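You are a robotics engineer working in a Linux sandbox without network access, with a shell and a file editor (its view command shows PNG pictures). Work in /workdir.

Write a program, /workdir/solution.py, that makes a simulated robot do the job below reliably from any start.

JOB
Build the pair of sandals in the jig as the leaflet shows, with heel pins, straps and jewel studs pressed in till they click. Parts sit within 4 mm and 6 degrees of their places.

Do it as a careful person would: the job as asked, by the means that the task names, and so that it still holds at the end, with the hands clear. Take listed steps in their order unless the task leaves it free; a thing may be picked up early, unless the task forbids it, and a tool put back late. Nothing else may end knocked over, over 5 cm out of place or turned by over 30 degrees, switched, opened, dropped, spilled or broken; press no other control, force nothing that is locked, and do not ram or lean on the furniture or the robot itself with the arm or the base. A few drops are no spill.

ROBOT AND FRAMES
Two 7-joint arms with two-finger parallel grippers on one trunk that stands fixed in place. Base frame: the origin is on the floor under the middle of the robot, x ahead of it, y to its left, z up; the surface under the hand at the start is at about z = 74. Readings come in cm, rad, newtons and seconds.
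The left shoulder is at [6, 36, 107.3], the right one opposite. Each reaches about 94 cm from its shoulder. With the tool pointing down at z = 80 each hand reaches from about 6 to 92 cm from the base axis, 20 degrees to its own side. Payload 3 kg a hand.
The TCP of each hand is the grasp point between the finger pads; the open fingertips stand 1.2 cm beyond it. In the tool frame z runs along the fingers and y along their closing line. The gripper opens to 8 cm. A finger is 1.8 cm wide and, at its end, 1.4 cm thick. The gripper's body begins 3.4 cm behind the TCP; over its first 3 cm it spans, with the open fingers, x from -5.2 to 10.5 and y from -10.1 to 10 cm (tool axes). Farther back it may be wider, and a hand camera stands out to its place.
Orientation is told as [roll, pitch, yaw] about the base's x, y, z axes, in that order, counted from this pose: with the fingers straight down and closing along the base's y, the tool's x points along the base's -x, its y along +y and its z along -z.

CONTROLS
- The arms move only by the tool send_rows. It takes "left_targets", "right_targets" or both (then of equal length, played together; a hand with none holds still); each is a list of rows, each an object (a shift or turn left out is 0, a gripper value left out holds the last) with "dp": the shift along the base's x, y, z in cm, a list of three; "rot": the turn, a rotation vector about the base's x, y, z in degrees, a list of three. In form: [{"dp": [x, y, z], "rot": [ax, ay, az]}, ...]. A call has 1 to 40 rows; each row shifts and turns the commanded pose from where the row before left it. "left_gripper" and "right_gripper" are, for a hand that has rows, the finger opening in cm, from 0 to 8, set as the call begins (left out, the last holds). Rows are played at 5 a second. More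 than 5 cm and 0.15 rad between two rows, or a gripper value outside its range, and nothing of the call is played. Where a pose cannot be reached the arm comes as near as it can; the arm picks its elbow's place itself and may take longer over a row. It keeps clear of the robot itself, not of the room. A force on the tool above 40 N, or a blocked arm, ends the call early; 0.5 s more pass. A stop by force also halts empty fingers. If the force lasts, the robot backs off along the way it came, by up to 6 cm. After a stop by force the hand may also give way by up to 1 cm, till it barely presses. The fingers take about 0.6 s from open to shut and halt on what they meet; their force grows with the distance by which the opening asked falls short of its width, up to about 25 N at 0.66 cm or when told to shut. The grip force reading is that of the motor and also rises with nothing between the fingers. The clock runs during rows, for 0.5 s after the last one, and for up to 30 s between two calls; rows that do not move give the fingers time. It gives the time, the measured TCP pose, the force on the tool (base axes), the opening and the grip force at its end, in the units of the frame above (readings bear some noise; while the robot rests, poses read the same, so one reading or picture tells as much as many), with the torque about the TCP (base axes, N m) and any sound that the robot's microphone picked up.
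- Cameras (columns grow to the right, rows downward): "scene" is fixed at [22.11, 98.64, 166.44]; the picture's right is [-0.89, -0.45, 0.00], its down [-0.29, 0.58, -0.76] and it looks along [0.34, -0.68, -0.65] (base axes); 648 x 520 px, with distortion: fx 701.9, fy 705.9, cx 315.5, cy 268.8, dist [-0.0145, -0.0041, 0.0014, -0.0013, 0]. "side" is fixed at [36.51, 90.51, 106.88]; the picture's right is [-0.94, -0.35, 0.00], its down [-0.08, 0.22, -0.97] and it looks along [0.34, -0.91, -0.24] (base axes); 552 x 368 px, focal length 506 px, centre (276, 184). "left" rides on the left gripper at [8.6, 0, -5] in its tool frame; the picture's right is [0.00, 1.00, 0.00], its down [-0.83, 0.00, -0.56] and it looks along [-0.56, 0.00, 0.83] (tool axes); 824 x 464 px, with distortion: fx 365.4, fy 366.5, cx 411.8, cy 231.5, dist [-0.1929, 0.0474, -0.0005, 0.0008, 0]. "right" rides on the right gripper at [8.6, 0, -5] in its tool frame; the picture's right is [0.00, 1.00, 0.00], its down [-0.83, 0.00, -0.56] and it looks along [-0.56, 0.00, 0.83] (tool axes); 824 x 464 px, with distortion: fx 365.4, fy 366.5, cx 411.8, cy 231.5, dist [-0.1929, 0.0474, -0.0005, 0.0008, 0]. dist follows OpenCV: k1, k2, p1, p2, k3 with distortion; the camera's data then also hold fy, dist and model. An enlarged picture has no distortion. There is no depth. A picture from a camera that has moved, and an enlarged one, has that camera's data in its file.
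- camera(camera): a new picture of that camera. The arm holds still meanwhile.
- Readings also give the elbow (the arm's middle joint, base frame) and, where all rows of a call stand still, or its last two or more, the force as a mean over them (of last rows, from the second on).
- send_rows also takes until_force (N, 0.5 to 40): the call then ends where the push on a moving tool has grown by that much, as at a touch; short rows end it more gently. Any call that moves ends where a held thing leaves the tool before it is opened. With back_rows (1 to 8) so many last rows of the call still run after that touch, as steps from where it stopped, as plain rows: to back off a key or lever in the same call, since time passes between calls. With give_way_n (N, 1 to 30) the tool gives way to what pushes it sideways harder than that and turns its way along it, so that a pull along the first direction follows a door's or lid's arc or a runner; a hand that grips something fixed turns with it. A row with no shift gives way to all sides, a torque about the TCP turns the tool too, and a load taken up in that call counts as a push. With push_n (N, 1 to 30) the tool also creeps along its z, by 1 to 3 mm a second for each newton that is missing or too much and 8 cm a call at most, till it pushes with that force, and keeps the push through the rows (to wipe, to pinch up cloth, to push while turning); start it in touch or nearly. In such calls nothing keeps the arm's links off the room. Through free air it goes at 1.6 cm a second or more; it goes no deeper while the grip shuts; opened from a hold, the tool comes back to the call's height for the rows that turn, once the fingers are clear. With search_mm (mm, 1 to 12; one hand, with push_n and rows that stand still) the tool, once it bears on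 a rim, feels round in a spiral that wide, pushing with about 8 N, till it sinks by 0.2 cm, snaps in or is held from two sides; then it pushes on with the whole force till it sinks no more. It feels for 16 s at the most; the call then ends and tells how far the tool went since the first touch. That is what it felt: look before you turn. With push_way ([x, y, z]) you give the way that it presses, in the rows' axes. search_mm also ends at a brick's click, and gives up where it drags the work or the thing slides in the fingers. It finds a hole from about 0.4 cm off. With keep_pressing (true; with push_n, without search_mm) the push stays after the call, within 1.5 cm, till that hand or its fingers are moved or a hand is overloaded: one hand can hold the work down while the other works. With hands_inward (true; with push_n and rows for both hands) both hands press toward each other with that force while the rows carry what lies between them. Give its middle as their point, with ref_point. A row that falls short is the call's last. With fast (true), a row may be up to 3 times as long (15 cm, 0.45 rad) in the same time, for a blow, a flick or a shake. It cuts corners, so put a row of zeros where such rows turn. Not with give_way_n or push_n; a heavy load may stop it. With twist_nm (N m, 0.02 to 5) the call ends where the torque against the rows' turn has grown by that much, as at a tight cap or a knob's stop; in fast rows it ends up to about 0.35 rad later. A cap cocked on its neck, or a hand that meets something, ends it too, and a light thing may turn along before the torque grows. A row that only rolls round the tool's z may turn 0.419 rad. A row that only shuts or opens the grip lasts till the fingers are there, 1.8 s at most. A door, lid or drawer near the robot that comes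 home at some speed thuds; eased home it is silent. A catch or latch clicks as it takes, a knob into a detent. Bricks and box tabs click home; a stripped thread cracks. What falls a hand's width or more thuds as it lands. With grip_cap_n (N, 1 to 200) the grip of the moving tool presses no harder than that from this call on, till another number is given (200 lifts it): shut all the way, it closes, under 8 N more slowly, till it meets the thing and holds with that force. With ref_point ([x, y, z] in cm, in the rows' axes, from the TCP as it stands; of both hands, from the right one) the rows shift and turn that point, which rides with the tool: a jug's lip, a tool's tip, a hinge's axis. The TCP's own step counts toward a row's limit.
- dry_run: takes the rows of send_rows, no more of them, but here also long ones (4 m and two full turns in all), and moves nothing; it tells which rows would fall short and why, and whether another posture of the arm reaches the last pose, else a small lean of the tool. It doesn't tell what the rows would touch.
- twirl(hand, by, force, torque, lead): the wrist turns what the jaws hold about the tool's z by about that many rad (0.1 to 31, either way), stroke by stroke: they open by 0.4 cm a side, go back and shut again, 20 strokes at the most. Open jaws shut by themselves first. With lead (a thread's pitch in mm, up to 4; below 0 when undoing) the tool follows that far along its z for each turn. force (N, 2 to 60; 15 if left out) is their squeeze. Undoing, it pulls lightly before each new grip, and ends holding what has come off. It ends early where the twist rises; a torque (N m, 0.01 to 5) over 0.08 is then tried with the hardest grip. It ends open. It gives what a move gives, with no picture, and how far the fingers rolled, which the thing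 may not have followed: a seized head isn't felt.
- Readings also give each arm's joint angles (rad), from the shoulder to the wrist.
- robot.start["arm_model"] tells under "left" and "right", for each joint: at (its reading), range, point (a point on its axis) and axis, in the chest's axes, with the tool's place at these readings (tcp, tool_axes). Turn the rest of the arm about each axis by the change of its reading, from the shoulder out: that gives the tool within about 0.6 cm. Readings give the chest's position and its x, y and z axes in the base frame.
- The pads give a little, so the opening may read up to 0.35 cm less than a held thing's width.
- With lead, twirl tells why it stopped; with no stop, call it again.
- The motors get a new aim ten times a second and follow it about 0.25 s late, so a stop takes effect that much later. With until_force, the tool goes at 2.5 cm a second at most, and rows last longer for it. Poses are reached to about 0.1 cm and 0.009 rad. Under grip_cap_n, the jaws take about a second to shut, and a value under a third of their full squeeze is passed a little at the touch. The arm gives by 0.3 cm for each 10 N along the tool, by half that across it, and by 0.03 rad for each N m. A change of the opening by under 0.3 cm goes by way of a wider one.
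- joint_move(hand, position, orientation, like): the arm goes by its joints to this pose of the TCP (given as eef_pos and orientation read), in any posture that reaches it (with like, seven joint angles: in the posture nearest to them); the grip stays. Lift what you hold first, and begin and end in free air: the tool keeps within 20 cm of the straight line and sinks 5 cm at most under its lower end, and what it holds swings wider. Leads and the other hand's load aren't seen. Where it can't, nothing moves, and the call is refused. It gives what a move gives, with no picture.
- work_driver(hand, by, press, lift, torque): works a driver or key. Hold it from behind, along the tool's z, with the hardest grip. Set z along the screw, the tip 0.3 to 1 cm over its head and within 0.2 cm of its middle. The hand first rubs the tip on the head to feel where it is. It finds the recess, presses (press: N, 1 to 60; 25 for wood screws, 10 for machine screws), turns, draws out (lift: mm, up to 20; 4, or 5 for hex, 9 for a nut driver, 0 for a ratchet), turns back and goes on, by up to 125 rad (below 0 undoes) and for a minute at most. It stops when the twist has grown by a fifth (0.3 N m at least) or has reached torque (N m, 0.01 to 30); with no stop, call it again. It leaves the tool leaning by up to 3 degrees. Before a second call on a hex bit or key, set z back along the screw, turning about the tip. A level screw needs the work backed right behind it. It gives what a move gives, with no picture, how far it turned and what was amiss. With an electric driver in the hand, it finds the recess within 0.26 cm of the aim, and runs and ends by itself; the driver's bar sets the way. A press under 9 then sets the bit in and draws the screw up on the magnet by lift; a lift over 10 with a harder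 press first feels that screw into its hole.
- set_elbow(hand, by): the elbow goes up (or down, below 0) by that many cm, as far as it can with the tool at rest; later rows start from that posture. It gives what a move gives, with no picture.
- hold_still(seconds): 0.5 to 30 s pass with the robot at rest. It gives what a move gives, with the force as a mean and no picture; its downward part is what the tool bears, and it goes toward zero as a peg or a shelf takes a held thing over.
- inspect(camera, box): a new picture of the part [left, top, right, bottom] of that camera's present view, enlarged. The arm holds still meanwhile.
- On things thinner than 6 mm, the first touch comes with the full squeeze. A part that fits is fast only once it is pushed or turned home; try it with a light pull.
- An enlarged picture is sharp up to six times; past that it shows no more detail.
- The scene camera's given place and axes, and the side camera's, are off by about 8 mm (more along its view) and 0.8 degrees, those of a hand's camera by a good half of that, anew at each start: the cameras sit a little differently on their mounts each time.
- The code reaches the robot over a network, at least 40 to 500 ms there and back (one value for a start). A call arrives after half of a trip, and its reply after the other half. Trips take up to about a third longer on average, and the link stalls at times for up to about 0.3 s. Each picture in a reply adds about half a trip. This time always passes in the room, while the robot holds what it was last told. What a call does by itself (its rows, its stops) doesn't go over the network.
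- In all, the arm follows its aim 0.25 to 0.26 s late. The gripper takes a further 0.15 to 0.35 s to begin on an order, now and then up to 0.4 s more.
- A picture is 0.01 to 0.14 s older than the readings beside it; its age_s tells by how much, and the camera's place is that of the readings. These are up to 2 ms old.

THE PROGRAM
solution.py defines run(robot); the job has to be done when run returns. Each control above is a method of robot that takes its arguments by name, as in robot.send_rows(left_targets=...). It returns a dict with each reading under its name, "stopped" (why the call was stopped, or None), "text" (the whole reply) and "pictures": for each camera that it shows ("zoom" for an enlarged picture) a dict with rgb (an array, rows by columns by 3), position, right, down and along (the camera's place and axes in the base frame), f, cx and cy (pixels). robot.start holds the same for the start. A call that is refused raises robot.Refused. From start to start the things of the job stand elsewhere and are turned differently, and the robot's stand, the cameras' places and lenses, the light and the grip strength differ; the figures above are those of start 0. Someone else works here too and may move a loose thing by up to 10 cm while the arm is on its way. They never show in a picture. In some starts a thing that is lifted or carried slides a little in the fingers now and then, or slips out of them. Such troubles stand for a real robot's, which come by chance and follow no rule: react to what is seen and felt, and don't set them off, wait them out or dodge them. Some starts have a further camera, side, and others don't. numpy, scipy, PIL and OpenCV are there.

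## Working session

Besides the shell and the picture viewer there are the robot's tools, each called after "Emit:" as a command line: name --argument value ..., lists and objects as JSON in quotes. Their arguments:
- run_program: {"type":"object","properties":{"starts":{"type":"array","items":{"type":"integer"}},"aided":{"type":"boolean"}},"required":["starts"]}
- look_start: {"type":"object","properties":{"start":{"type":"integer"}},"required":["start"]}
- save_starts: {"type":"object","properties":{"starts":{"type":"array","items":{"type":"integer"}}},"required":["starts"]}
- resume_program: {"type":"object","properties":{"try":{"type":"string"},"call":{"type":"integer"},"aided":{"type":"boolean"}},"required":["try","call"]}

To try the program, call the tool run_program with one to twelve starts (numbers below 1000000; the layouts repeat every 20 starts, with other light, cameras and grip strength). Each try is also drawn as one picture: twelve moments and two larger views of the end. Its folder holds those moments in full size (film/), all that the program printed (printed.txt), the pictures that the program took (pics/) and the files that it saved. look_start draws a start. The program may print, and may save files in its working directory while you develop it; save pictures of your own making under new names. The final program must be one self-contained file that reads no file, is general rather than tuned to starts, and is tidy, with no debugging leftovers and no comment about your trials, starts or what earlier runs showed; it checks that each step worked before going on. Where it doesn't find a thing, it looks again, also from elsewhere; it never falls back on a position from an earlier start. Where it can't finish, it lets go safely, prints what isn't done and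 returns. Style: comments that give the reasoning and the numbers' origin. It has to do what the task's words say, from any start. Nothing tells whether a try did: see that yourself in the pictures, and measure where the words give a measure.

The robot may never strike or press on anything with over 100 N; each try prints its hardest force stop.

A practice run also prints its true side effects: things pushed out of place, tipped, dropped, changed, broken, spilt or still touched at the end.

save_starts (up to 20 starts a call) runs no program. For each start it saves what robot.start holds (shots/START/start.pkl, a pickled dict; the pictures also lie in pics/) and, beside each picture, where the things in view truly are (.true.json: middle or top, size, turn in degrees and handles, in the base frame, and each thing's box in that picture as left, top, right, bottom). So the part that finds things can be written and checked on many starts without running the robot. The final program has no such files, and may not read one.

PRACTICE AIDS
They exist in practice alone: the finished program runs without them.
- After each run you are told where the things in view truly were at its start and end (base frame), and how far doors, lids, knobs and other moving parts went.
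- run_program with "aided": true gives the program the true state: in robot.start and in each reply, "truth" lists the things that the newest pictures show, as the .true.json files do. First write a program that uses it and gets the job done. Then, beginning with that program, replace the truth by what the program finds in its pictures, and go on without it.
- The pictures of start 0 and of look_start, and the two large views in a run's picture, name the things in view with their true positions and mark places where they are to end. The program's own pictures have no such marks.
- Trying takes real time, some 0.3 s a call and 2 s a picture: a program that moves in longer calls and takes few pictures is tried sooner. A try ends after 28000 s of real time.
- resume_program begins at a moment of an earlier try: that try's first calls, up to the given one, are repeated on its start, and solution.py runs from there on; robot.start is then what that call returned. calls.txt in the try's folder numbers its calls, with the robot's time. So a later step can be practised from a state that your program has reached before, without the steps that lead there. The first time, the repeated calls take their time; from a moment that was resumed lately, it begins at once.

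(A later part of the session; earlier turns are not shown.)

```bash
cd /workdir; cat src/h_work.py; cat tools/x_dev.py; cat tools/dev.py
```

```text
# ---------------------------------------------------------------- handling a part

JIG_SHAPE = Shape(JIG + STEEL, step=0.15)
HOVER = 1.6     # cm between a part and its support while the two are measured


def between_pads(part, tool, width):
    """Whether a part reaches at least 0.2 cm in between the pads; by less than that it slips out."""
    x, y, z = apply(inverse(tool), part.points()).T
    return ((np.abs(x) < 0.9) & (np.abs(y) < width / 2 + 0.3) & (z < FINGERTIP - 0.2)).any()


class Shifted(Trouble):
    def __init__(self, seat):
        super().__init__(f"the {seat} doesn't lie as it did")
        self.seat = seat


class Worker(Cell):
    """Picks parts up, passes them on, lays them aside, seats them and presses them home."""

    def __init__(self, robot):
        super().__init__(robot)
        self.seats = []
        for step, side in itertools.product(STEPS, HANDS):
            self.seats.append(Seat(step, side, self.seats))

    def table_holds(self, part, grips, ground, arm, among=None, lifts=(0, 0.1, 0.25)):
        """For each grip, the best way for an arm to lay a part on the table; what it then takes to seat it counts too."""
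        usual, result = grips_of(part.name), {}
        seats = [seat.usual_holds(self.bench.bare, self.arms) for seat in self.seats if seat.name == part.name and not seat.part]
        numbers = np.unique([number for puts in seats for _, number in puts]).astype(int)
        for cost, at in table_spots(part, ground, arm.hand):
            holds = grips.holds(at, ground, [arm], lifts, among)
            picks = usual.holds(at, ground, self.arms, among=numbers) if holds and len(numbers) else {}
            onward = min([plan.cost for puts in seats for plan in usual.plans(picks, puts)] + [7])
            for key, hold in holds.items():
                total = hold.cost + cost + 0.6 * onward
                if key not in result or total < result[key].cost:
                    result[key] = hold._replace(cost=total)
        return result

    def pick(self, part, hold):
        arm = hold.arm
        self.go(arm, shifted(hold.tool @ pose(-RUN_IN * Z), 3 * Z), hold.opening)
        tool = self.confirm(part, arm) @ hold.tool
        self.close_on(part, hold, tool)
        if arm.follow([shifted(arm.tool(), 2.2 * Z)], 0.5, until_force=15) and arm.tool()[2, 3] < tool[2, 3] + 1.5:
            self.let_go(arm, hold.opening)
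            raise Trouble(f"the {part.name} is caught on something")
        view = arm.look(apply(arm.tool() @ arm.load.at, part.shape.hull))
        score = self.measure_load(arm, [view], inverse(hold.square) @ hold.grip)
        if score < 0.35 or not between_pads(part, shifted(arm.tool(), 0.15 * arm.tool()[:3, 2]), hold.width):
            arm.feel(tool, TOUCH)
            self.let_go(arm, hold.opening)
            raise Trouble(f"the {part.name} isn't in the hand as it should be")

    def confirm(self, part, arm):
        """Checks from just above it that a part still lies as it did; returns the small shift in its reading."""
        view = arm.look(apply(part.at, part.shape.hull))
        blockers = self.bench.blockers(self.resting(part), part.centre())
        _, score, visible = fit(part.shape, part.at, [view], NARROWING[2:], slack(0.08, 1.5), blockers)
        reading = self.bench.read_again(part, part.views[:3] + [view])
        new = twin(part.shape, reading.at, part.at)
        if (score < 0.45 and visible > 0.2) or apart(part.shape, part.at, new) > 0.4:
            raise Trouble(f"the {part.name} doesn't lie as it did")
        change, part.at = new @ inverse(part.at), new
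        return change

    def close_on(self, part, hold, tool):
        """Brings the open fingers round a part and shuts them. They may touch what it lies on."""
        arm = hold.arm
        arm.move([tool @ pose(-RUN_IN * Z)], 1.5)
        if arm.feel(tool, TOUCH):
            short = max(apply(inverse(arm.tool()), tool[:3, 3])[2], 0)
            tool = tool @ pose(-(short + 0.03) * Z)
            if short > 0.4 or not between_pads(part, tool, hold.width):
                self.rise(arm, RUN_IN - short)
                raise Trouble(f"the hand met something on its way to the {part.name}")
        arm.settle(tool)
        arm.follow([], opening=0, rest=3)
        skew = angle(hold.grip[:3, 1], hold.square[:3, 1])        # a skewed part gets narrower if it turns square
        if not hold.width - 0.45 - skew / 25 < arm.read("opening") < hold.width + 0.3 + skew / 100:
            arm.follow([], opening=max(hold.opening, arm.read("opening") + 0.5), rest=3)
            self.rise(arm, RUN_IN)
            raise Trouble(f"the fingers didn't close on the {part.name} as they should")
        arm.load = Load(part, inverse(arm.tool()) @ part.at, arm.read("opening") + 0.1)

    def let_go(self, arm, opening):
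        """Opens the fingers and takes them away; the part stays where the hand had it."""
        part = arm.load.part
        part.at, part.checks, arm.load = arm.tool() @ arm.load.at, 0, None
        part.doubt()
        arm.follow([], opening=max(opening, arm.read("opening") + 0.5), rest=3)
        self.rise(arm, RUN_IN)

    def measure_load(self, arm, views, square=pose()):
        """Finds how a part really sits in the hand, and tells how much of its outline bears that out.

        If it isn't as expected it has turned square to the pads, slid along them or turned about the closing line.
        """
        part, tool = arm.load.part, arm.tool()
        blockers = self.bench.blockers(self.resting(), tool[:3, 3]) + [a.triangles() for a in self.arms]
        starts = [pose()] + [blend(pose(), square, 0.5), square] * (not np.allclose(square, pose()))
        slips = [pose(rotation=turn(Y, degrees)) for degrees in (7, -7, 15, -15, 30, -30)]
        slips += [pose(shift) for shift in (0.8 * Z, 0.8 * X, -0.8 * X, -0.8 * Z)]
        known, best = slack((0.4, 0.15, 0.4), (4, 10, 4), tool[:3, :3]), None
        for number, slip in enumerate(starts + slips, 1):
            found = fit(part.shape, tool @ slip @ arm.load.at, views, NARROWING[1:], known, blockers, tool[:3, 3])
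            if best is None or found[1] > best[1] + 0.05:
                best = found
            if best[1] > SEEN and number >= len(starts):
                break
        if best[1] > 0.35:
            part.at = twin(part.shape, best[0], tool @ arm.load.at)
            arm.load = arm.load._replace(at=inverse(tool) @ part.at)
        return best[1]

    def lay_down(self, arm):
        """Lowers the held part till it touches the bare table, or till the fingers all but do, and lets go."""
        arm.follow([], rest=2)      # shows whether the part is still there
        part, ground = arm.load.part, self.ground()
        grips = grips_of(part.name).only(arm.load)
        holds = self.table_holds(part, grips, ground, arm, lifts=(0, 0.1, 0.25, 0.5, 1, 2))
        if holds:
            tool = min(holds.values(), key=lambda hold: hold.cost).tool
        else:       # no stance suits the way it is held, so it goes down as it hangs
            spots = [(x, y * SIDE[arm.hand], 0) for x, y in STRIP]
            tools = np.array([pose(spot, arm.tool()[:3, :3]) for spot in spots])
            points = placed(tools, apply(arm.load.at, part.shape.points))
            tool = tools[(ground.at(points, SPARE).max(axis=1) + (points[..., 0].min(axis=1) < TABLE_EDGE + 2)).argmin()]
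        opening, points = min(arm.load.width + 2 * GAP, 8), apply(tool @ arm.load.at, part.shape.points)
        tool = shifted(tool, -Z * min((points[:, 2] - ground.at(points, 0)).min(), headroom(ground, tool[None], opening)[0]))
        self.go(arm, shifted(tool, 2 * Z))
        arm.feel(tool, 3)
        self.let_go(arm, opening)
        level = settled(part.name, part.at, self.ground(part))
        part.at, part.laid = part.at if level is None else level, part.laid + 1

    def shove(self, part, shove):
        """Shoves a part along with a fingertip; where it ends is only roughly known."""
        arm, way = shove.arm, unit(shove.travel)
        self.go(arm, shifted(shove.start, 3 * Z), shove.opening)
        part.doubt()
        if arm.feel(shove.start, TOUCH) and arm.misses(shove.start) > 0.4:
            self.rise(arm, 1)
            raise Trouble(f"the hand met something on its way to the {part.name}")
        start = arm.tool()
        arm.follow([shifted(start, shove.travel + 0.05 * Z)], 0.3, until_force=8)
        part.at = shifted(part.at, way * max((arm.tool() - start)[:3, 3] @ way - 1, 0))
        arm.move([shifted(arm.tool(), 0.2 * Z - 0.5 * way), shifted(arm.tool(), 4 * Z - 0.5 * way)], 1)

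    def pass_on(self, plan):
        """One hand holds the part out, and the other takes it."""
        giver, taker, part = plan.pick.arm, plan.put.arm, plan.pick.arm.load.part
        self.park(taker)
        self.go(giver, twin(part.shape, plan.meeting, plan.meeting @ plan.pick.grip @ giver.load.at) @ inverse(giver.load.at))
        take = plan.meeting @ plan.put.grip
        self.approach(taker, take @ pose(-6 * Z), plan.put.opening)
        try:
            hull = apply(giver.tool() @ giver.load.at, part.shape.hull)
            if self.measure_load(giver, [arm.look(hull) for arm in self.arms]) < 0.4:
                raise Trouble(f"the {part.name} isn't in the hand as it should be")
            self.close_on(part, plan.put, twin(part.shape, part.at, plan.meeting) @ plan.put.grip)
        except Trouble:
            taker.move([take @ pose(-14 * Z)], 2)
            raise
        giver.load = None
        giver.follow([], opening=plan.pick.width + 2 * GAP, rest=3)
        giver.move([giver.tool() @ pose(-3 * Z)], 1)
        giver.move([giver.tool() @ pose(-9 * Z)])
        self.park(giver)
        if self.measure_load(taker, [taker.look(apply(part.at, part.shape.hull))]) < 0.35:
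            raise Trouble(f"the {part.name} isn't in the hand as it should be")

    def approach(self, arm, goal, opening):
        """Goes to a pose close to the other hand, the last stretch along the fingers."""
        path = arm.route(goal @ pose(-9 * Z), self.ground(), self.other(arm).tool())
        if not path:
            raise Trouble(f"there is no clear way for the {arm.hand} hand")
        arm.move(path + [goal], opening=opening)

    def aim(self, seat, hold, height):
        """The tool's pose that has the held part so high over its seat."""
        load = hold.arm.load
        return shifted(twin(load.part.shape, seat.pose(), hold.tool @ load.at), height * Z) @ inverse(load.at)

    def least_height(self, seat, hold):
        """How near to its seat the hand can bring a part, as it now holds it, and still open."""
        tool, load = self.aim(seat, hold, 0), hold.arm.load
        if not hold.arm.may_reach(tool[None])[0]:
            raise Trouble(f"the {hold.arm.hand} arm can't reach the seat as it holds the {load.part.name}")
        room = min(headroom(self.ground(), tool[None], opening)[0] for opening in (load.width, hold.opening))
        if -room > seat.step.lifts[-1] + 0.16:
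            raise Trouble(f"the fingers would be in the way of the {load.part.name}")
        return max(seat.step.lifts[0], -room - 0.04)

    def surroundings(self, seat):
        """The support's edges within 5 cm of a seat."""
        edges = apply(seat.support.part.at, seat.support.part.shape.edge) if seat.support else JIG_SHAPE.edge
        return edges[np.linalg.norm(edges - seat.nominal[:3, 3], axis=1) < 5]

    def watch(self, arm, seat, part):
        """Has the other hand's camera look at a part and its seat, crosswise to this hand's own camera."""
        wanted = np.r_[apply(part.at, part.shape.edge[::1 + len(part.shape.edge) // 300]), self.surroundings(seat)[::2] + 0.05 * Z]
        blockers = self.bench.blockers(self.resting(part), part.centre()) + [arm.triangles()]
        self.take_vantage(self.other(arm), wanted, blockers, [(arm.tool() @ CAMERA)[:3, 3]], (32, 40), (45, 57, 68), (1, 1, 0))

    def measure_both(self, seat, arm):
        """Measures a part and its support in the same two pictures, so that the cameras' errors cancel."""
        part, support = arm.load.part, seat.support.part if seat.support else None
        part.at = arm.tool() @ arm.load.at
        focus = np.r_[apply(part.at, part.shape.hull), self.surroundings(seat)]
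        views = [a.look(focus, 0.7) for a in self.arms]
        if self.measure_load(arm, views) < 0.4:
            raise Trouble(f"the {part.name} isn't in the hand as it should be")
        blockers = self.bench.blockers(self.resting(support), seat.nominal[:3, 3]) + [a.triangles() for a in self.arms]
        blockers.append(part.triangles())
        if support:
            at, score, _ = fit(support.shape, support.at, views, NARROWING[2:], slack(0.12, (0.3, 0.3, 1.5)), blockers,
                               seat.nominal[:3, 3])
            if score < 0.35:
                raise Shifted(seat.support)
            support.at = at
        else:
            seat.jig = fit(JIG_SHAPE, pose(), views, NARROWING[3:], slack(0.06, 0.05), blockers[1:], seat.nominal[:3, 3])[0]
        return views

    def insert(self, seat, hold):
        """Lines the held part up over its seat and lowers it in.

        Once it is in its holes it is never drawn back: it would lift what it sticks in.
        """
        arm, part, step = hold.arm, hold.arm.load.part, seat.step
        self.least_height(seat, hold)
        self.go(arm, self.aim(seat, hold, step.entry + HOVER))
        part.at, self.link.clicks = arm.tool() @ arm.load.at, 0
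        self.watch(arm, seat, part)
        stuck = None
        for _ in range(5):
            try:
                self.measure_both(seat, arm)
            except Shifted:
                if stuck is not None:       # the support has come up with it
                    arm.feel(stuck, TOUCH)
                    self.let_go(arm, hold.opening)
                raise
            lift = self.least_height(seat, hold)
            above, ready = (self.aim(seat, hold, step.entry + height) for height in (HOVER, 0.3))
            if arm.misses(above) > 0.5:
                arm.move([above], 1)
                continue
            arm.move([ready], 0.5, until_force=TOUCH)
            arm.settle(ready)
            arm.follow([self.aim(seat, hold, lift - 0.04)], 0.12, until_force=TOUCH)
            if (arm.tool() @ arm.load.at - seat.pose())[2, 3] < max(lift + 0.2, step.entry - step.guide):
                return self.let_go(arm, hold.opening)
            stuck = arm.tool()
            arm.move([above], 0.6)
        raise Trouble(f"the {part.name} won't go in")

    def inspect_seat(self, seat, part):
        """Reads a part in its seat anew, as both cameras see it."""
        views = [arm.look(apply(part.at, part.shape.hull), 1.5) for arm in self.arms]
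        blockers = self.bench.blockers(self.resting(part), part.centre()) + [arm.triangles() for arm in self.arms]
        place = twin(part.shape, seat.pose(), part.at)
        at, score, _ = max((fit(part.shape, start, views, NARROWING[1:], slack(0.3, 3), blockers)
< truncated lines 270-296 >
...ever in the final file)
import os as _os, json as _json, pickle as _pk, time as _time, traceback as _tb
try:
    import threadpoolctl as _tp; _tp.threadpool_limits(1)
except Exception: pass
cv2.setNumThreads(1)
np.set_printoptions(precision=2, suppress=True, linewidth=200)
_CFG = {}
class _D: calls = 0; t = 0; f = None; nview = 0; t0 = _time.time(); job = None
def _log(*a):
    _D.f.write('%4d %4.0f %4.0f ' % (_D.calls, _D.t, _time.time() - _D.t0) + ' '.join(str(x) for x in a) + '\n'); _D.f.flush()
def _eul(M): return np.r_[M[:3, 3], Rotation.from_matrix(M[:3, :3]).as_euler('xyz', degrees=True)].round(2)
def _six(M): return np.r_[M[:3, 3], np.degrees(Rotation.from_matrix(M[:3, :3]).as_rotvec())].round(2)
class _Robot:
    def __init__(s, r): s._r = r; s.start = r.start; s.Refused = r.Refused
    def __getattr__(s, n):
        f = getattr(s._r, n)
        def g(**k):
            _D.calls += 1
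            try: r = f(**k)
            except s._r.Refused as e: _log('   REFUSED', n, e); raise
            _D.t = r.get('time_s', _D.t)
            extra = {a: b for a, b in r.items() if a not in s._known and not a.startswith(('left', 'right')) and n != 'dry_run'}
            if n == 'send_rows':
                h = 'left' if 'left_targets' in k else 'right'
                if r['stopped'] or extra or any(x in k for x in ('until_force', 'push_n')) or _CFG.get('verbose'):
                    _log('      rows', h, len(k[h + '_targets']), {a: b for a, b in k.items() if 'targets' not in a}, 'stop:', r['stopped'] and r['stopped'].replace("; the commanded pose now lies on the row's line, as far along as the tool got", '').replace('the force on the tool changed by as much as was asked', 'TOUCH'), 'F', r[h + '_wrist_force'], 'op', r[h + '_opening'], {a: b for a, b in extra.items() if not a.startswith('stopped in')}, (r['text'].split('time_s')[0][-300:].strip(), r[h + '_eef_pos']) if 'push_n' in k else '')
            if n == 'dry_run' and 'every row' not in r['text']: _log('      dry', r['text'])
            if r.get('truth'): s.truth = r['truth']
            return r
        return g
    _known = {'stopped', 'text', 'time_s', 'chest position', 'chest axes', 'truth', 'pictures'}
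def _vid(v):
    if not hasattr(v, 'file'):
        _D.nview += 1; v.file = _os.path.abspath('v%03d.pkl' % _D.nview)
    if not _os.path.exists(v.file):
        d = dict(v.__dict__, levels={}, coats={}, votes=None); d['rgb'] = cv2.imencode('.png', v.rgb, [cv2.IMWRITE_PNG_COMPRESSION, 1])[1]; d['valid'] = np.packbits(v.valid)
        _pk.dump(d, open(v.file, 'wb'))
    return v.file
def _vload(f, cache={}):
    if f not in cache:
        v = View.__new__(View); v.__dict__.update(_pk.load(open(f, 'rb'))); v.rgb = cv2.imdecode(v.rgb, 1)
        v.valid = np.unpackbits(v.valid)[:v.rgb.size // 3].reshape(v.rgb.shape[:2]); cache[f] = v
    return cache[f]
def _pd(p): return dict({k: v for k, v in p.__dict__.items() if k != 'shape'}, views=[_vid(v) for v in p.views])
def _pl(d):
    p = Part(d['name'], d['at']); p.__dict__.update(d); p.views = [_vload(f) for f in d['views']]; return p
def _save(j):
    ix = j.bench.parts.index
    d = dict(calls=_D.calls, start=j.link.robot.start, readings={k: v for k, v in j.link.readings.items() if k != 'pictures'}, leaf=j.bench.clutter[-1], parts=[_pd(p) for p in j.bench.parts],
             phantoms=[_pd(p) for p in j.bench.phantoms], job={k: v for k, v in j.__dict__.items() if k not in ('link', 'bench', 'arms', 'seats', 'mishaps')},
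             arms=[dict(base=a.base, mount=a.mount, cast=a.cast, offsets=a.offsets, pictured=a.pictured, load=a.load and (ix(a.load.part),) + tuple(a.load[1:])) for a in j.arms],
             seats=[dict({k: v for k, v in s.__dict__.items() if k not in ('step', 'support', 'nominal', 'earlier', 'usual')}, part=s.part and ix(s.part)) for s in j.seats])
    st = _os.path.abspath('start.pkl')
    if not _os.path.exists(st): _pk.dump(d['start'], open(st, 'wb'))
    d['start'] = st; _pk.dump(d, open('ck%04d.pkl' % _D.calls, 'wb'))
def _load(robot, f):
    d = _pk.load(open(f, 'rb')); robot.start = _pk.load(open(d['start'], 'rb'))
    global find_bench
    keep, find_bench = find_bench, lambda *a: pose()
    j = Job(robot); find_bench = keep
    j.link.readings = d['readings']; j.bench.put_up(d['leaf']); j.__dict__.update(d['job'])
    j.bench.parts = [_pl(p) for p in d['parts']]; j.bench.phantoms = [_pl(p) for p in d['phantoms']]
    for a, x in zip(j.arms, d['arms']):
        a.__dict__.update(x); a.load = x['load'] and Load(j.bench.parts[x['load'][0]], *x['load'][1:])
    for s, x in zip(j.seats, d['seats']):
        s.__dict__.update(x); s.part = None if x['part'] is None else j.bench.parts[x['part']]
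    _D.calls = d['calls']; return j
def _hd(h): return '%s w%.1f/%.1f th%d lean%d yaw%d c%.1f' % (h.arm.hand[0], h.width, h.opening, angle(h.grip[:3, 2], -Z), angle(h.tool[:3, 2], -Z), _eul(h.tool @ pose(rotation=TOOL_DOWN))[5], h.cost)
def _wrap(cls, name, before=None, after=None):
    f = getattr(cls, name)
    def g(self, *a, **k):
        c = before(self, *a, **k) if before else None
        r = f(self, *a, **k)
        if after: after(self, r, c, *a, **k)
        return r
    setattr(cls, name, g)
class _Stop(Exception): pass
def _ck(j):
    _save(j)
    if sum(s.part is not None for s in j.seats) >= _CFG.get('seats', 99) or _D.setbacks >= _CFG.get('setbacks', 99) or _time.time() - _D.t0 > _CFG.get('seconds', 1e9): raise _Stop
def _items(name, items):
    _pk.dump(items, open('o%04d_%s.pkl' % (_D.calls, name), 'wb'))
def _install():
    _D.setbacks = 0
    global print
    _p = print
    def print(*a):
        _log('##', *a); _D.setbacks += a[0].startswith('Setback')
        if not a[0].startswith('Done'): _p(_D.calls, *a)
    _wrap(Job, 'put_right', _ck)
    _wrap(Arm, 'look', None, lambda s, r, c, *a, **k: (setattr(_D, 'last', (getattr(_D, 'last', []) + [r])[-4:]), s.mount[0, 3] and _vid(r)))
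    _wrap(Cell, 'calibrate', None, lambda s, r, c, v: _log('calibrated', [_vid(x)[-8:-4] for x in v][::21], [(_six(a.base), _six(a.mount)) for a in s.arms], 'leaf', s.bench.clutter[-1][0, :, 1].mean().round(1)))
    _wrap(Bench, 'search', lambda s, *a: len(s.parts), lambda s, r, c, v, lo, hi: _log('search', lo, hi, [_vid(x)[-8:-4] for x in v][-4:], ''.join('\n          + %s %s %.2f' % (p.name, _eul(p.at), p.score) for p in s.parts[c:]), 'missing', s.missing(), [(p.name, p.centre().round(), round(p.score, 2)) for p in r[:4]]))
    def ex(s, r, c, p):
        _log('examined', c, '->', p.name, _eul(p.at), '%.2f' % p.score, p in s.bench.parts, [_vid(v)[-8:-4] for v in _D.last[-3:]]); _items('examine', ([_vid(v) for v in p.views], [(p.name, p.at)]))
    _wrap(Cell, 'examine', lambda s, p: '%s %s %.2f' % (p.name, _eul(p.at), p.score), ex)
    _wrap(Job, 'carry_out', lambda s, p, pl, seat: _log('PLAN', p.name, _eul(p.at), '->', seat, '%.1f' % pl.cost, _hd(pl.pick), '|', _hd(pl.put), '' if pl.meeting is None else 'HANDOVER %s' % _eul(pl.meeting)))
    def cf(s, r, c, p, arm):
        _log('   confirm', (_six(p.at @ inverse(c))[3:]), (p.at - c)[:3, 3]); _items('confirm', ([_vid(_D.last[-1])], [(p.name, p.at)]))
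    _wrap(Worker, 'confirm', lambda s, p, arm: p.at.copy(), cf)
    _wrap(Worker, 'close_on', None, lambda s, r, c, p, h, t: _log('   closed', h.arm.read('opening'), 'of %.2f' % h.width, 'grip', h.arm.read('gripper_force'), 'off', _six(inverse(t) @ h.arm.tool())))
    def ml(s, r, c, arm, views, *a):
        _log('   load %.2f' % r, (arm.load.at - c)[:3, 3], _six(arm.load.at @ inverse(c))[3:], [_vid(v)[-8:-4] for v in views]); _items('load', ([_vid(v) for v in views], [(arm.load.part.name, arm.tool() @ arm.load.at)]))
    _wrap(Worker, 'measure_load', lambda s, arm, v, *a: arm.load.at.copy(), ml)
    def mb(s, r, c, seat, arm):
        sp = seat.support and seat.support.part
        _log('   support', _eul(sp.at) if sp else _six(seat.jig), 'part', _eul(arm.load.part.at)); _items('both', ([_vid(v) for v in r], [(arm.load.part.name, arm.load.part.at)] + ([(sp.name, sp.at)] if sp else [('jig', seat.jig)])))
    _wrap(Worker, 'measure_both', None, mb)
    _wrap(Worker, 'let_go', lambda s, arm, o: _log('   let go at', _eul(arm.tool() @ arm.load.at)))
    def ins(s, r, c, seat, p):
        _log('   seat', np.round(seat.error(p), 2), _eul(p.at), 'wanted', _eul(seat.pose())); _items('seat', ([_vid(v) for v in p.views], [(p.name, p.at)]))
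    _wrap(Worker, 'inspect_seat', None, ins)
    _wrap(Worker, 'shove', lambda s, p, sh: _log('SHOVE', p.name, _eul(p.at), sh.arm.hand, 'c%.1f' % sh.cost, sh.travel.round(1), sh.opening, 'lean %d' % angle(sh.start[:3, 2], -Z), _eul(sh.start)))
    _wrap(Arm, 'unwind', lambda s: (_log('UNWIND', s.hand, s.read('joint angles'), s.read('elbow')), s.tool())[1], lambda s, r, c: _log('   unwound', s.read('joint angles'), s.read('elbow'), _six(inverse(c) @ s.tool()), s.link.readings['stopped'], s.link.readings['text'][:200]))
    _wrap(Job, 'take_note', lambda s, t: isinstance(t, ValueError) and _log(_tb.format_exc()))
    _wrap(Worker, 'press', None, lambda s, r, c, *a: _log('   pressed', s.link.clicks))
    if _CFG.get('verbose'):
        _wrap(Arm, 'follow', None, lambda s, r, c, path, *a, **k: path and _log('         arrival', _six(inverse(path[-1]) @ s.tool())))
    global fit
    _fit = fit
    if _CFG.get('fits'):
        def fit(shape, *a, **k):
            r = _fit(shape, *a, **k)
            who = __import__('sys')._getframe(1).f_code.co_name
            if who not in ('judge', 'find_leaflet'): _log('         fit' if who != 'look_over' else '   final', who, '%.2f %.2f' % r[1:], _eul(r[0]) if who == 'look_over' else '')
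            return r
_real_run = run
def run(robot):
    _CFG.update(_json.load(open('/workdir/devcfg.json'))); _D.f = open('log.txt', 'w'); _install(); robot = _Robot(robot)
    try:
        if _CFG.get('resume'):
            j = _load(robot, _CFG['resume'])
            if _CFG.get('code'): exec(open(_CFG['code']).read(), dict(globals(), j=j, robot=robot)); return
            j.work(); j.leave()
        else: _real_run(robot)
    except _Stop: _log('stopped by config')
    except Exception: _log(_tb.format_exc()); print('CRASH', _tb.format_exc()[-600:])
    _log('end, cpu %.0f' % _time.process_time(), 'rss', __import__('resource').getrusage(0).ru_maxrss // 1000)
import sys,pickle,glob,os,json,time
sys.path.insert(0,'/workdir/tools')
for _f in sorted(glob.glob('/workdir/src/*.py')): exec(compile(open(_f).read(),_f,'exec'))
from mont import mont
np.set_printoptions(precision=3,suppress=True,linewidth=200)
def mnt(x): return pose(x[:3],Rotation.from_rotvec(x[3:]).as_matrix())
def six(M): return np.r_[M[:3,3],np.degrees(Rotation.from_matrix(M[:3,:3]).as_rotvec())]
def eul(M): return np.r_[M[:3,3],Rotation.from_matrix(M[:3,:3]).as_euler('xyz',degrees=True)].round(2)
def ld(f): return pickle.load(open(f,'rb'))
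def draw(v,items,up=1,rot=True,crop=None,gain=1.2,blockers=()):
    im=np.clip(cv2.resize(v.rgb,None,fx=up,fy=up,interpolation=cv2.INTER_CUBIC)*float(gain),0,255).astype(np.uint8); P=[]
    cols=[(255,0,255),(0,255,255),(255,255,0),(255,60,60)]
    for k,(shape,at) in enumerate(items):
        e=Edges(v,shape,at,blockers,most=5000); p=(v.project(apply(at,shape.edge[e.index]))+0.5)*up-0.5; P.append(p)
        for q in p: cv2.circle(im,(int(round(q[0]*16)),int(round(q[1]*16))),10,cols[k%4],-1,cv2.LINE_AA,4)
    if crop:
        p=(v.project(apply(items[0][1],items[0][0].hull))+.5)*up-.5
        c=(p.min(0)+p.max(0))/2; w,h=crop; s=max(((p.max(0)-p.min(0))*1.4/[w,h]))
        M=np.array([[1/s,0,w/2-c[0]/s],[0,1/s,h/2-c[1]/s]]); im=cv2.warpAffine(im,M,(w,h),flags=cv2.INTER_AREA)
    return np.ascontiguousarray(im[::-1,::-1]) if rot else im
def survey_dir(s): return '/workdir/runs/%s_start%d/'%('007' if s<10 else '008',s)
_cal=ld('/workdir/view/cal.pkl') if os.path.exists('/workdir/view/cal.pkl') else {}
def survey(s):
    V=[]
    for h in HANDS:
        b,m=_cal[s,h]
        for i in range(6):
            v=View(ld(survey_dir(s)+'%s%d.pkl'%(h[0].upper(),i))['pic'],h,m); v.name='%s%d'%(h[0].upper(),i)
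            v.screens=v.local(apply(v.told@inverse(CAMERA),mesh(finger_solids(8)))); v.pose=inverse(b)@v.pose; V.append(v)
    return V
def ortho(v,xr,yr,z=0,res=.08,step=5):
    x=np.arange(xr[1],xr[0],-res); y=np.arange(yr[1],yr[0],-res); XX,YY=np.meshgrid(x,y,indexing='ij')
    P=np.stack([XX,YY,0*XX+z],-1); uv=v.project(P).astype(np.float32)
    a=np.clip(cv2.remap(v.rgb,uv[...,0],uv[...,1],cv2.INTER_LINEAR)*1.2*v.shows(P)[...,None],0,255).astype(np.uint8); g=a.copy()
    for t in np.arange(np.ceil(xr[0]/step)*step,xr[1],step):
        c=int((xr[1]-t)/res); cv2.line(g,(0,c),(len(y),c),(255,0,255),1); cv2.putText(a,'%g'%t,(2,c),0,.4,(255,255,0),1)
    for t in np.arange(np.ceil(yr[0]/step)*step,yr[1],step):
        c=int((yr[1]-t)/res); cv2.line(g,(c,0),(c,len(x)),(255,0,255),1); cv2.putText(a,'%g'%t,(c+2,12),0,.4,(255,255,0),1)
    return cv2.addWeighted(a,.7,g,.3,0)
TN={'heel tip':'heel tip','pegged heel':'heel','left slotted sole':'left sole','right slotted sole':'right sole','bent shank':'shank','left footbed':'left footbed','right footbed':'right footbed','padded heel pin':'pin','tall silver strap':'tall strap','low glitter strap':'low strap','jewel stud':'stud'}
Y0=[2,-3,7,12,-3,7,7,2,12,7,-3,7,7,2,-3,-3,12,7,7,7]
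def truth(s):
    seen={}
    for f in sorted(glob.glob(f'/workdir/shots/{s}/pics/*.true.json')+glob.glob(f'/workdir/shots/{s+20}/pics/*.true.json')):
        for t in json.load(open(f))['things']: seen[t['name'],tuple(np.round(t['centre'][:2]))]=(TN[t['name']],np.array(t['centre'])-[52.6,Y0[s%20],74],t['yaw'],t['tilt'])
    return list(seen.values())
old_survey=survey
def mkview(d):
    v=View.__new__(View); v.votes=None; v.cast=np.zeros(3); v.__dict__.update(d); return v
def survey(s):
    f=sorted(glob.glob('/workdir/runs/*_start%d/survey.pkl'%s))
    V=[mkview(x) for x in ld(f[-1])['views']] if f else old_survey(s)
    for h in HANDS:
        own=[v for v in V if v.hand==h]
        for v in own: v.cast=np.zeros(3)
        c=np.median([v.off_colour() for v in own],0)
        for v in own: v.cast=c
    return V
def world(s):
    d=ld('/workdir/view/world%d.pkl'%s); B=Bench(); B.put_up(d['leaf']); B.parts=[Part(*p) for p in d['parts']]; return B
def job(run,call=None):
    """The job as it stood at a checkpoint, with a robot that does nothing."""
    g=globals()
    if '_load' not in g: exec(open('/workdir/tools/x_dev.py').read().split('_real_run')[0],g)
    d=glob.glob('/workdir/runs/%s*'%run)[0]; fs=sorted(glob.glob(d+'/ck*.pkl'))
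    class R: Refused=KeyError
    return g['_load'](R(),fs[-1] if call is None else [f for f in fs if int(f[-8:-4])<=call][-1])
def hd(h): return '%s w%.1f/%.1f th%d lean%d yaw%d c%.1f g%s'%(h.arm.hand[0],h.width,h.opening,angle(h.grip[:3,2],-Z),angle(h.tool[:3,2],-Z),eul(h.tool@pose(rotation=TOOL_DOWN))[5],h.cost,h.grip[:3,3].round(2))
```

```bash
cd /workdir; tail -32 src/h_work.py; cat tools/lg.sh; cat tools/ov.py; cat tools/t_det.py; cat tools/t_why.py | head -60; head -60 runs/023_start71/log.txt | cut -c1-260 | grep -v "rows \|arrival"
```

```text
    def inspect_seat(self, seat, part):
        """Reads a part in its seat anew, as both cameras see it."""
        views = [arm.look(apply(part.at, part.shape.hull), 1.5) for arm in self.arms]
        blockers = self.bench.blockers(self.resting(part), part.centre()) + [arm.triangles() for arm in self.arms]
        place = twin(part.shape, seat.pose(), part.at)
        at, score, _ = max((fit(part.shape, start, views, NARROWING[1:], slack(0.3, 3), blockers)
                            for start in (place, blend(place, part.at, 0.5), part.at)), key=lambda found: found[1])
        if score < 0.45 or painted(part.shape, at, views, blockers) < 0.35:
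            raise Trouble(f"the {part.name} isn't in its place")
        part.at, part.views = twin(part.shape, at, place), views

    def press(self, arm, seat, part, forces):
        """Presses on a part's middle with the shut fingers, harder by steps till it clicks."""
        crown = part.shape.skin[np.hypot(*part.shape.skin[:, :2].T) < 0.6, 2].max()
        top, ground = apply(part.at, crown * Z), self.ground(part)
        home = np.r_[top[:2], seat.nominal[2, 3] + crown + FINGERTIP]
        tools = np.array([pose(home, turn(Z, heading) @ TOOL_DOWN) for heading in range(-165, 181, 15)])
        joints, strain = arm.solve(tools, ground)
        cost = strain + 0.3 * np.abs(joints - arm.read("joint angles")).max(axis=1)
        cost += 10 * (headroom(ground, tools, 0, 0.3) < 0.1) + 10 * (hands_gap(tools, self.other(arm).tool()) < 2)
        tool = tools[cost.argmin()]
        above = shifted(tool, Z * (part.points()[:, 2].max() + FINGERTIP + 0.7 - home[2]))
        self.go(arm, shifted(above, 1.5 * Z), 0)
        arm.move([above], 1)
        arm.follow([shifted(tool, -0.3 * Z)], 0.2, until_force=TOUCH)
        for force in forces:
            arm.follow([], rest=10, push_n=force)
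            if self.link.clicks:
                break
        arm.move([shifted(arm.tool(), 4.5 * Z)], 1.5)
        arm.follow([], opening=8, rest=2)
        self.watch(arm, seat, part)
#!/bin/bash
# lg.sh RUN [from] [to] [v]: condensed log
f=$(ls -d /workdir/runs/$1*)/log.txt
if [ -z "$4" ]; then P='arrival|  fit |confirm|closed|^ +\+ |calibrated|rows .*stop: None.*\{\} *$|rows .*TOUCH.*\{\} *$'; else P='  fit |^ +\+ '; fi
awk -v a=${2:-0} -v b=${3:-99999} '($1+0>=a && $1+0<=b) || $1+0==0' $f | grep -Ev "$P" | sed -E 's/ +/ /g; s/^ ?([0-9]+) [0-9]+ [0-9]+/\1/; s/\[ /[/g; s/ \]/]/g' | cut -c1-${W:-190}
# usage: ov.py RUN pattern... : draws the saved overlays
from dev import *
exec(open('/workdir/tools/x_dev.py').read().split('_real_run')[0])
d=glob.glob('/workdir/runs/%s*'%sys.argv[1])[0]; ims=[]
for pat in sys.argv[2:]:
    if pat[0]=='v': ims.append(draw(_vload(d+'/'+pat+'.pkl'),[])); continue
    for f in sorted(glob.glob(d+'/o*%s*.pkl'%pat)):
        vs,items=ld(f)
        for v in vs[:int(os.environ.get('NV',2))]:
            v=_vload(v); it=[(JIG_SHAPE if n=='jig' else SHAPES[n],at) for n,at in items]
            im=draw(v,it,blockers=[apply(a,s.triangles) for s,a in it]+[mesh(JIG+WOOD)]); cv2.putText(im,os.path.basename(f)[:-4]+' '+v.file[-8:-4],(5,22),0,.8,(255,255,0),2); ims.append(im)
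mont(ims,'/workdir/view/a.png',int(os.environ.get('NC',2)))
print(len(ims))
from dev import *
for s in map(int,sys.argv[1:]):
    V=survey(s); T=truth(s%20); t=time.time(); B=Bench(); B.find_leaflet(V); t1=time.time()-t
    doubt=B.search(V,(-20,-48),(47,48)); line='leaf %.1f'%(B.clutter[-1][0,:,1].mean())
    def d(p): 
        c=[(np.linalg.norm(p.centre()-x[1]),x[3]) for x in T if x[0]==p.name] or [(99,0)]
        return min(c)
    for p in B.parts:
        dd,tl=d(p); ta=angle(p.at[:3,2],Z)
        if (dd>.5 and not (dd>15 and p.name in('stud','low strap'))) or (dd<.5 and abs(ta-tl)>10) or p.score<.68: line+=' | %s %.2f d%.1f t%d/%d'%(p.name,p.score,dd,ta,tl)
    miss=B.missing()
    for n in set(miss): line+=' || MISS %s x%d'%(n,miss.count(n))+''.join(' (%.2f d%.1f %s)'%(p.score,d(p)[0],p.centre().round()[:2]) for p in [p for p in doubt if p.name==n][:3])
    print(s,'%.0fs'%(time.time()-t),line,flush=True)
    pickle.dump(dict(leaf=B.clutter[-1],parts=[(p.name,p.at,p.score) for p in B.parts]),open('/workdir/view/world%d.pkl'%s,'wb'))
from dev import *
class R: start=ld('/workdir/shots/0/start.pkl')
for s,name,xy in eval(sys.argv[1]):
    B=world(s); L=Link(R); arms=[Arm(L,h,pose((52.6,Y0[s%20],74))) for h in HANDS]
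    p=min([p for p in B.parts if p.name==name],key=lambda p:np.linalg.norm(p.centre()[:2]-xy))
    l=settled(p.name,p.at,B.bare)
    if l is not None: p.at=l
    print('L',s,name,eul(p.at),'leaf y',B.clutter[-1][0,:,1].round(1),'x',B.clutter[-1][0,:,0].round(1))
    arm=arms[0 if xy[1]>0 else 1]
    for sk in (False,True):
        G=grips_of(name,sk); parts=np.array([p.at@sp for sp in spins(G.shape,15)])
        T=(parts[:,None]@G.tools).reshape(-1,4,4); N=np.tile(np.arange(len(G.tools)),len(parts)); W=G.widths[N]+2*TIGHT
        lean,roll=angle(T[:,:3,2],-Z),np.abs(90-angle(T[:,:3,1],Z))
        k=(lean<85); T,W,lean,roll=T[k],W[k],lean[k],roll[k]
        tab=headroom(BARE_TABLE,T,W)>=0; T,W,lean,roll=T[tab],W[tab],lean[tab],roll[tab]
        fr=finger_room(B.bare,T,W); hr=headroom(B.bare,T,W); hr2=headroom(B.bare,T@pose(-2.5*Z),W); mr=arm.may_reach(T)
        J,ok=arm.postures(T); spare=np.minimum(J-arm.limits[0],arm.limits[1]-J); wr=arm.wrist_room(J,B.bare)
        c=dict(fingers=fr>=0,body=hr>=0,runin=hr2>=0,may=mr,ik=ok,spare=spare.min(1)>.08,wrist=wr>.7,lean=(lean<70)&(roll<50))
        print('  skew',sk,len(T),{k:int(v.sum()) for k,v in c.items()})
        print('     all but',{k:int(np.all([v for q,v in c.items() if q!=k],0).sum()) for k in c}, 'all but body+runin',int(np.all([v for q,v in c.items() if q not in('body','runin')],0).sum()),'all but reach',int(np.all([v for q,v in c.items() if q not in('may','ik','spare')],0).sum()))
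        g=T@inverse(arm.base)[:0].T if 0 else arm.base@T; span=g[:,:3,3]-20.7*g[:,:3,2]-arm.pivots[0]; d=np.hypot(dots(span,g[:,:3,2]),np.linalg.norm(np.cross(span,g[:,:3,2]),axis=1)-8.8)
        free=np.nonzero(c['body']&c['runin'])[0]
        for i in free[np.argsort(d[free])][:4]: print('       free: d %.1f lean %d roll %d w %.1f ik %s spare %.2f(j%d) wrist %.1f'%(d[i],lean[i],roll[i],W[i],ok[i],spare[i].min(),spare[i].argmin()+1,wr[i]),'back dir',(-T[i,:3,2]).round(2),'x',T[i,:3,0].round(2))
  33   32  137          fit <genexpr> 0.40 0.63 
  33   32  138          fit <genexpr> 0.40 0.63 
  33   32  139          fit <genexpr> 0.40 0.63 
  33   32  141          fit <genexpr> 0.38 0.64 
  33   32  142          fit <genexpr> 0.40 0.64 
  33   32  144          fit <genexpr> 0.53 0.64 
  33   32  145          fit <genexpr> 0.53 0.64 
  33   32  146          fit <genexpr> 0.42 0.65 
  33   32  148          fit <genexpr> 0.41 0.64 
  33   32  152 calibrated ['v001', 'v022'] [(array([52.55,  7.04, 73.93,  0.01, -0.04,  0.01]), array([-0.03,  0.11,  1.46, -0.01, -0.32, -0.14])), (array([52.62,  6.84, 73.86,  0.  , -0.05,  0.01]), array([-0.13,  0.4 ,  1.16,  0.45, -0.13, -0.41]))] leaf 1.7
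  33   32  398 search [-20 -48] [47 48] ['v019', 'v020', 'v021', 'v022'] 
          + heel tip [26.7   3.61  0.38  0.01  0.04 -6.59] 0.94
          + heel tip [27.97 -3.93  0.37 -0.02  0.05  1.47] 0.95
          + right sole [ -0.02 -16.49   5.01   0.05   0.19  -0.07] 0.90
          + left footbed [-0.01 27.6   5.05 -0.03  0.03  0.01] 0.89
          + tall strap [ 20.89  39.3    1.19   3.77   0.13 117.17] 0.88
          + left sole [  13.89    5.96    2.2    -0.1   -14.09 -136.96] 0.87
          + heel [ 27.36 -11.63   0.42   0.09  -0.09   5.24] 0.83
          + low strap [40.59 28.06  0.97  0.02  0.   85.92] 0.83
          + tall strap [ 15.3  -36.2    1.36   0.05   0.   120.16] 0.79
          + stud [ 13.67  41.18   0.58   7.84   3.71 143.3 ] 0.74
          + pin [18.8  17.73  2.09 16.62 77.94 68.24] 0.73
          + stud [  13.98  -44.21    0.84 -179.99   42.03   57.35] 0.68
          + shank [   0.15   41.23    0.68    0.    -17.53 -177.74] 0.88 missing ['heel', 'shank', 'right footbed', 'pin', 'low strap'] [('pin', array([ 41., -30.,   1.]), np.float64(0.56)), ('heel', array([27., 14.,  3.]), np.float64(0.39)), ('heel', array([2
  39   70  419 examined stud [ 13.67  41.18   0.58   7.84   3.71 143.3 ] 0.74 -> stud [13.69 41.28  0.66  0.02 -0.01 -2.19] 0.94 True ['v022', 'v023', 'v024']
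  45   80  431 examined pin [18.8  17.73  2.09 16.62 77.94 68.24] 0.73 -> pin [18.83 17.75  2.14 27.99 77.42 80.04] 0.89 True ['v024', 'v025', 'v026']
  54   94  451 examined stud [  13.98  -44.21    0.84 -179.99   42.03   57.35] 0.68 -> stud [  13.91  -44.31    0.62    0.02   34.76 -143.84] 0.84 True ['v027', 'v028', 'v029']
  63  104  470 search [ 24.13 -46.9 ] [ 57.64 -13.39] ['v030', 'v031', 'v032'] 
          + pin [ 41.94 -31.88   1.62  45.31  62.88 -13.49] 0.84 missing ['heel', 'shank', 'right footbed', 'low strap'] [('shank', array([ 33., -28.,   3.]), np.float64(0.36)), ('shank', array([ 33., -28.,   3.]), np.float64(0.26)), ('shank', array([ 37., -25
```

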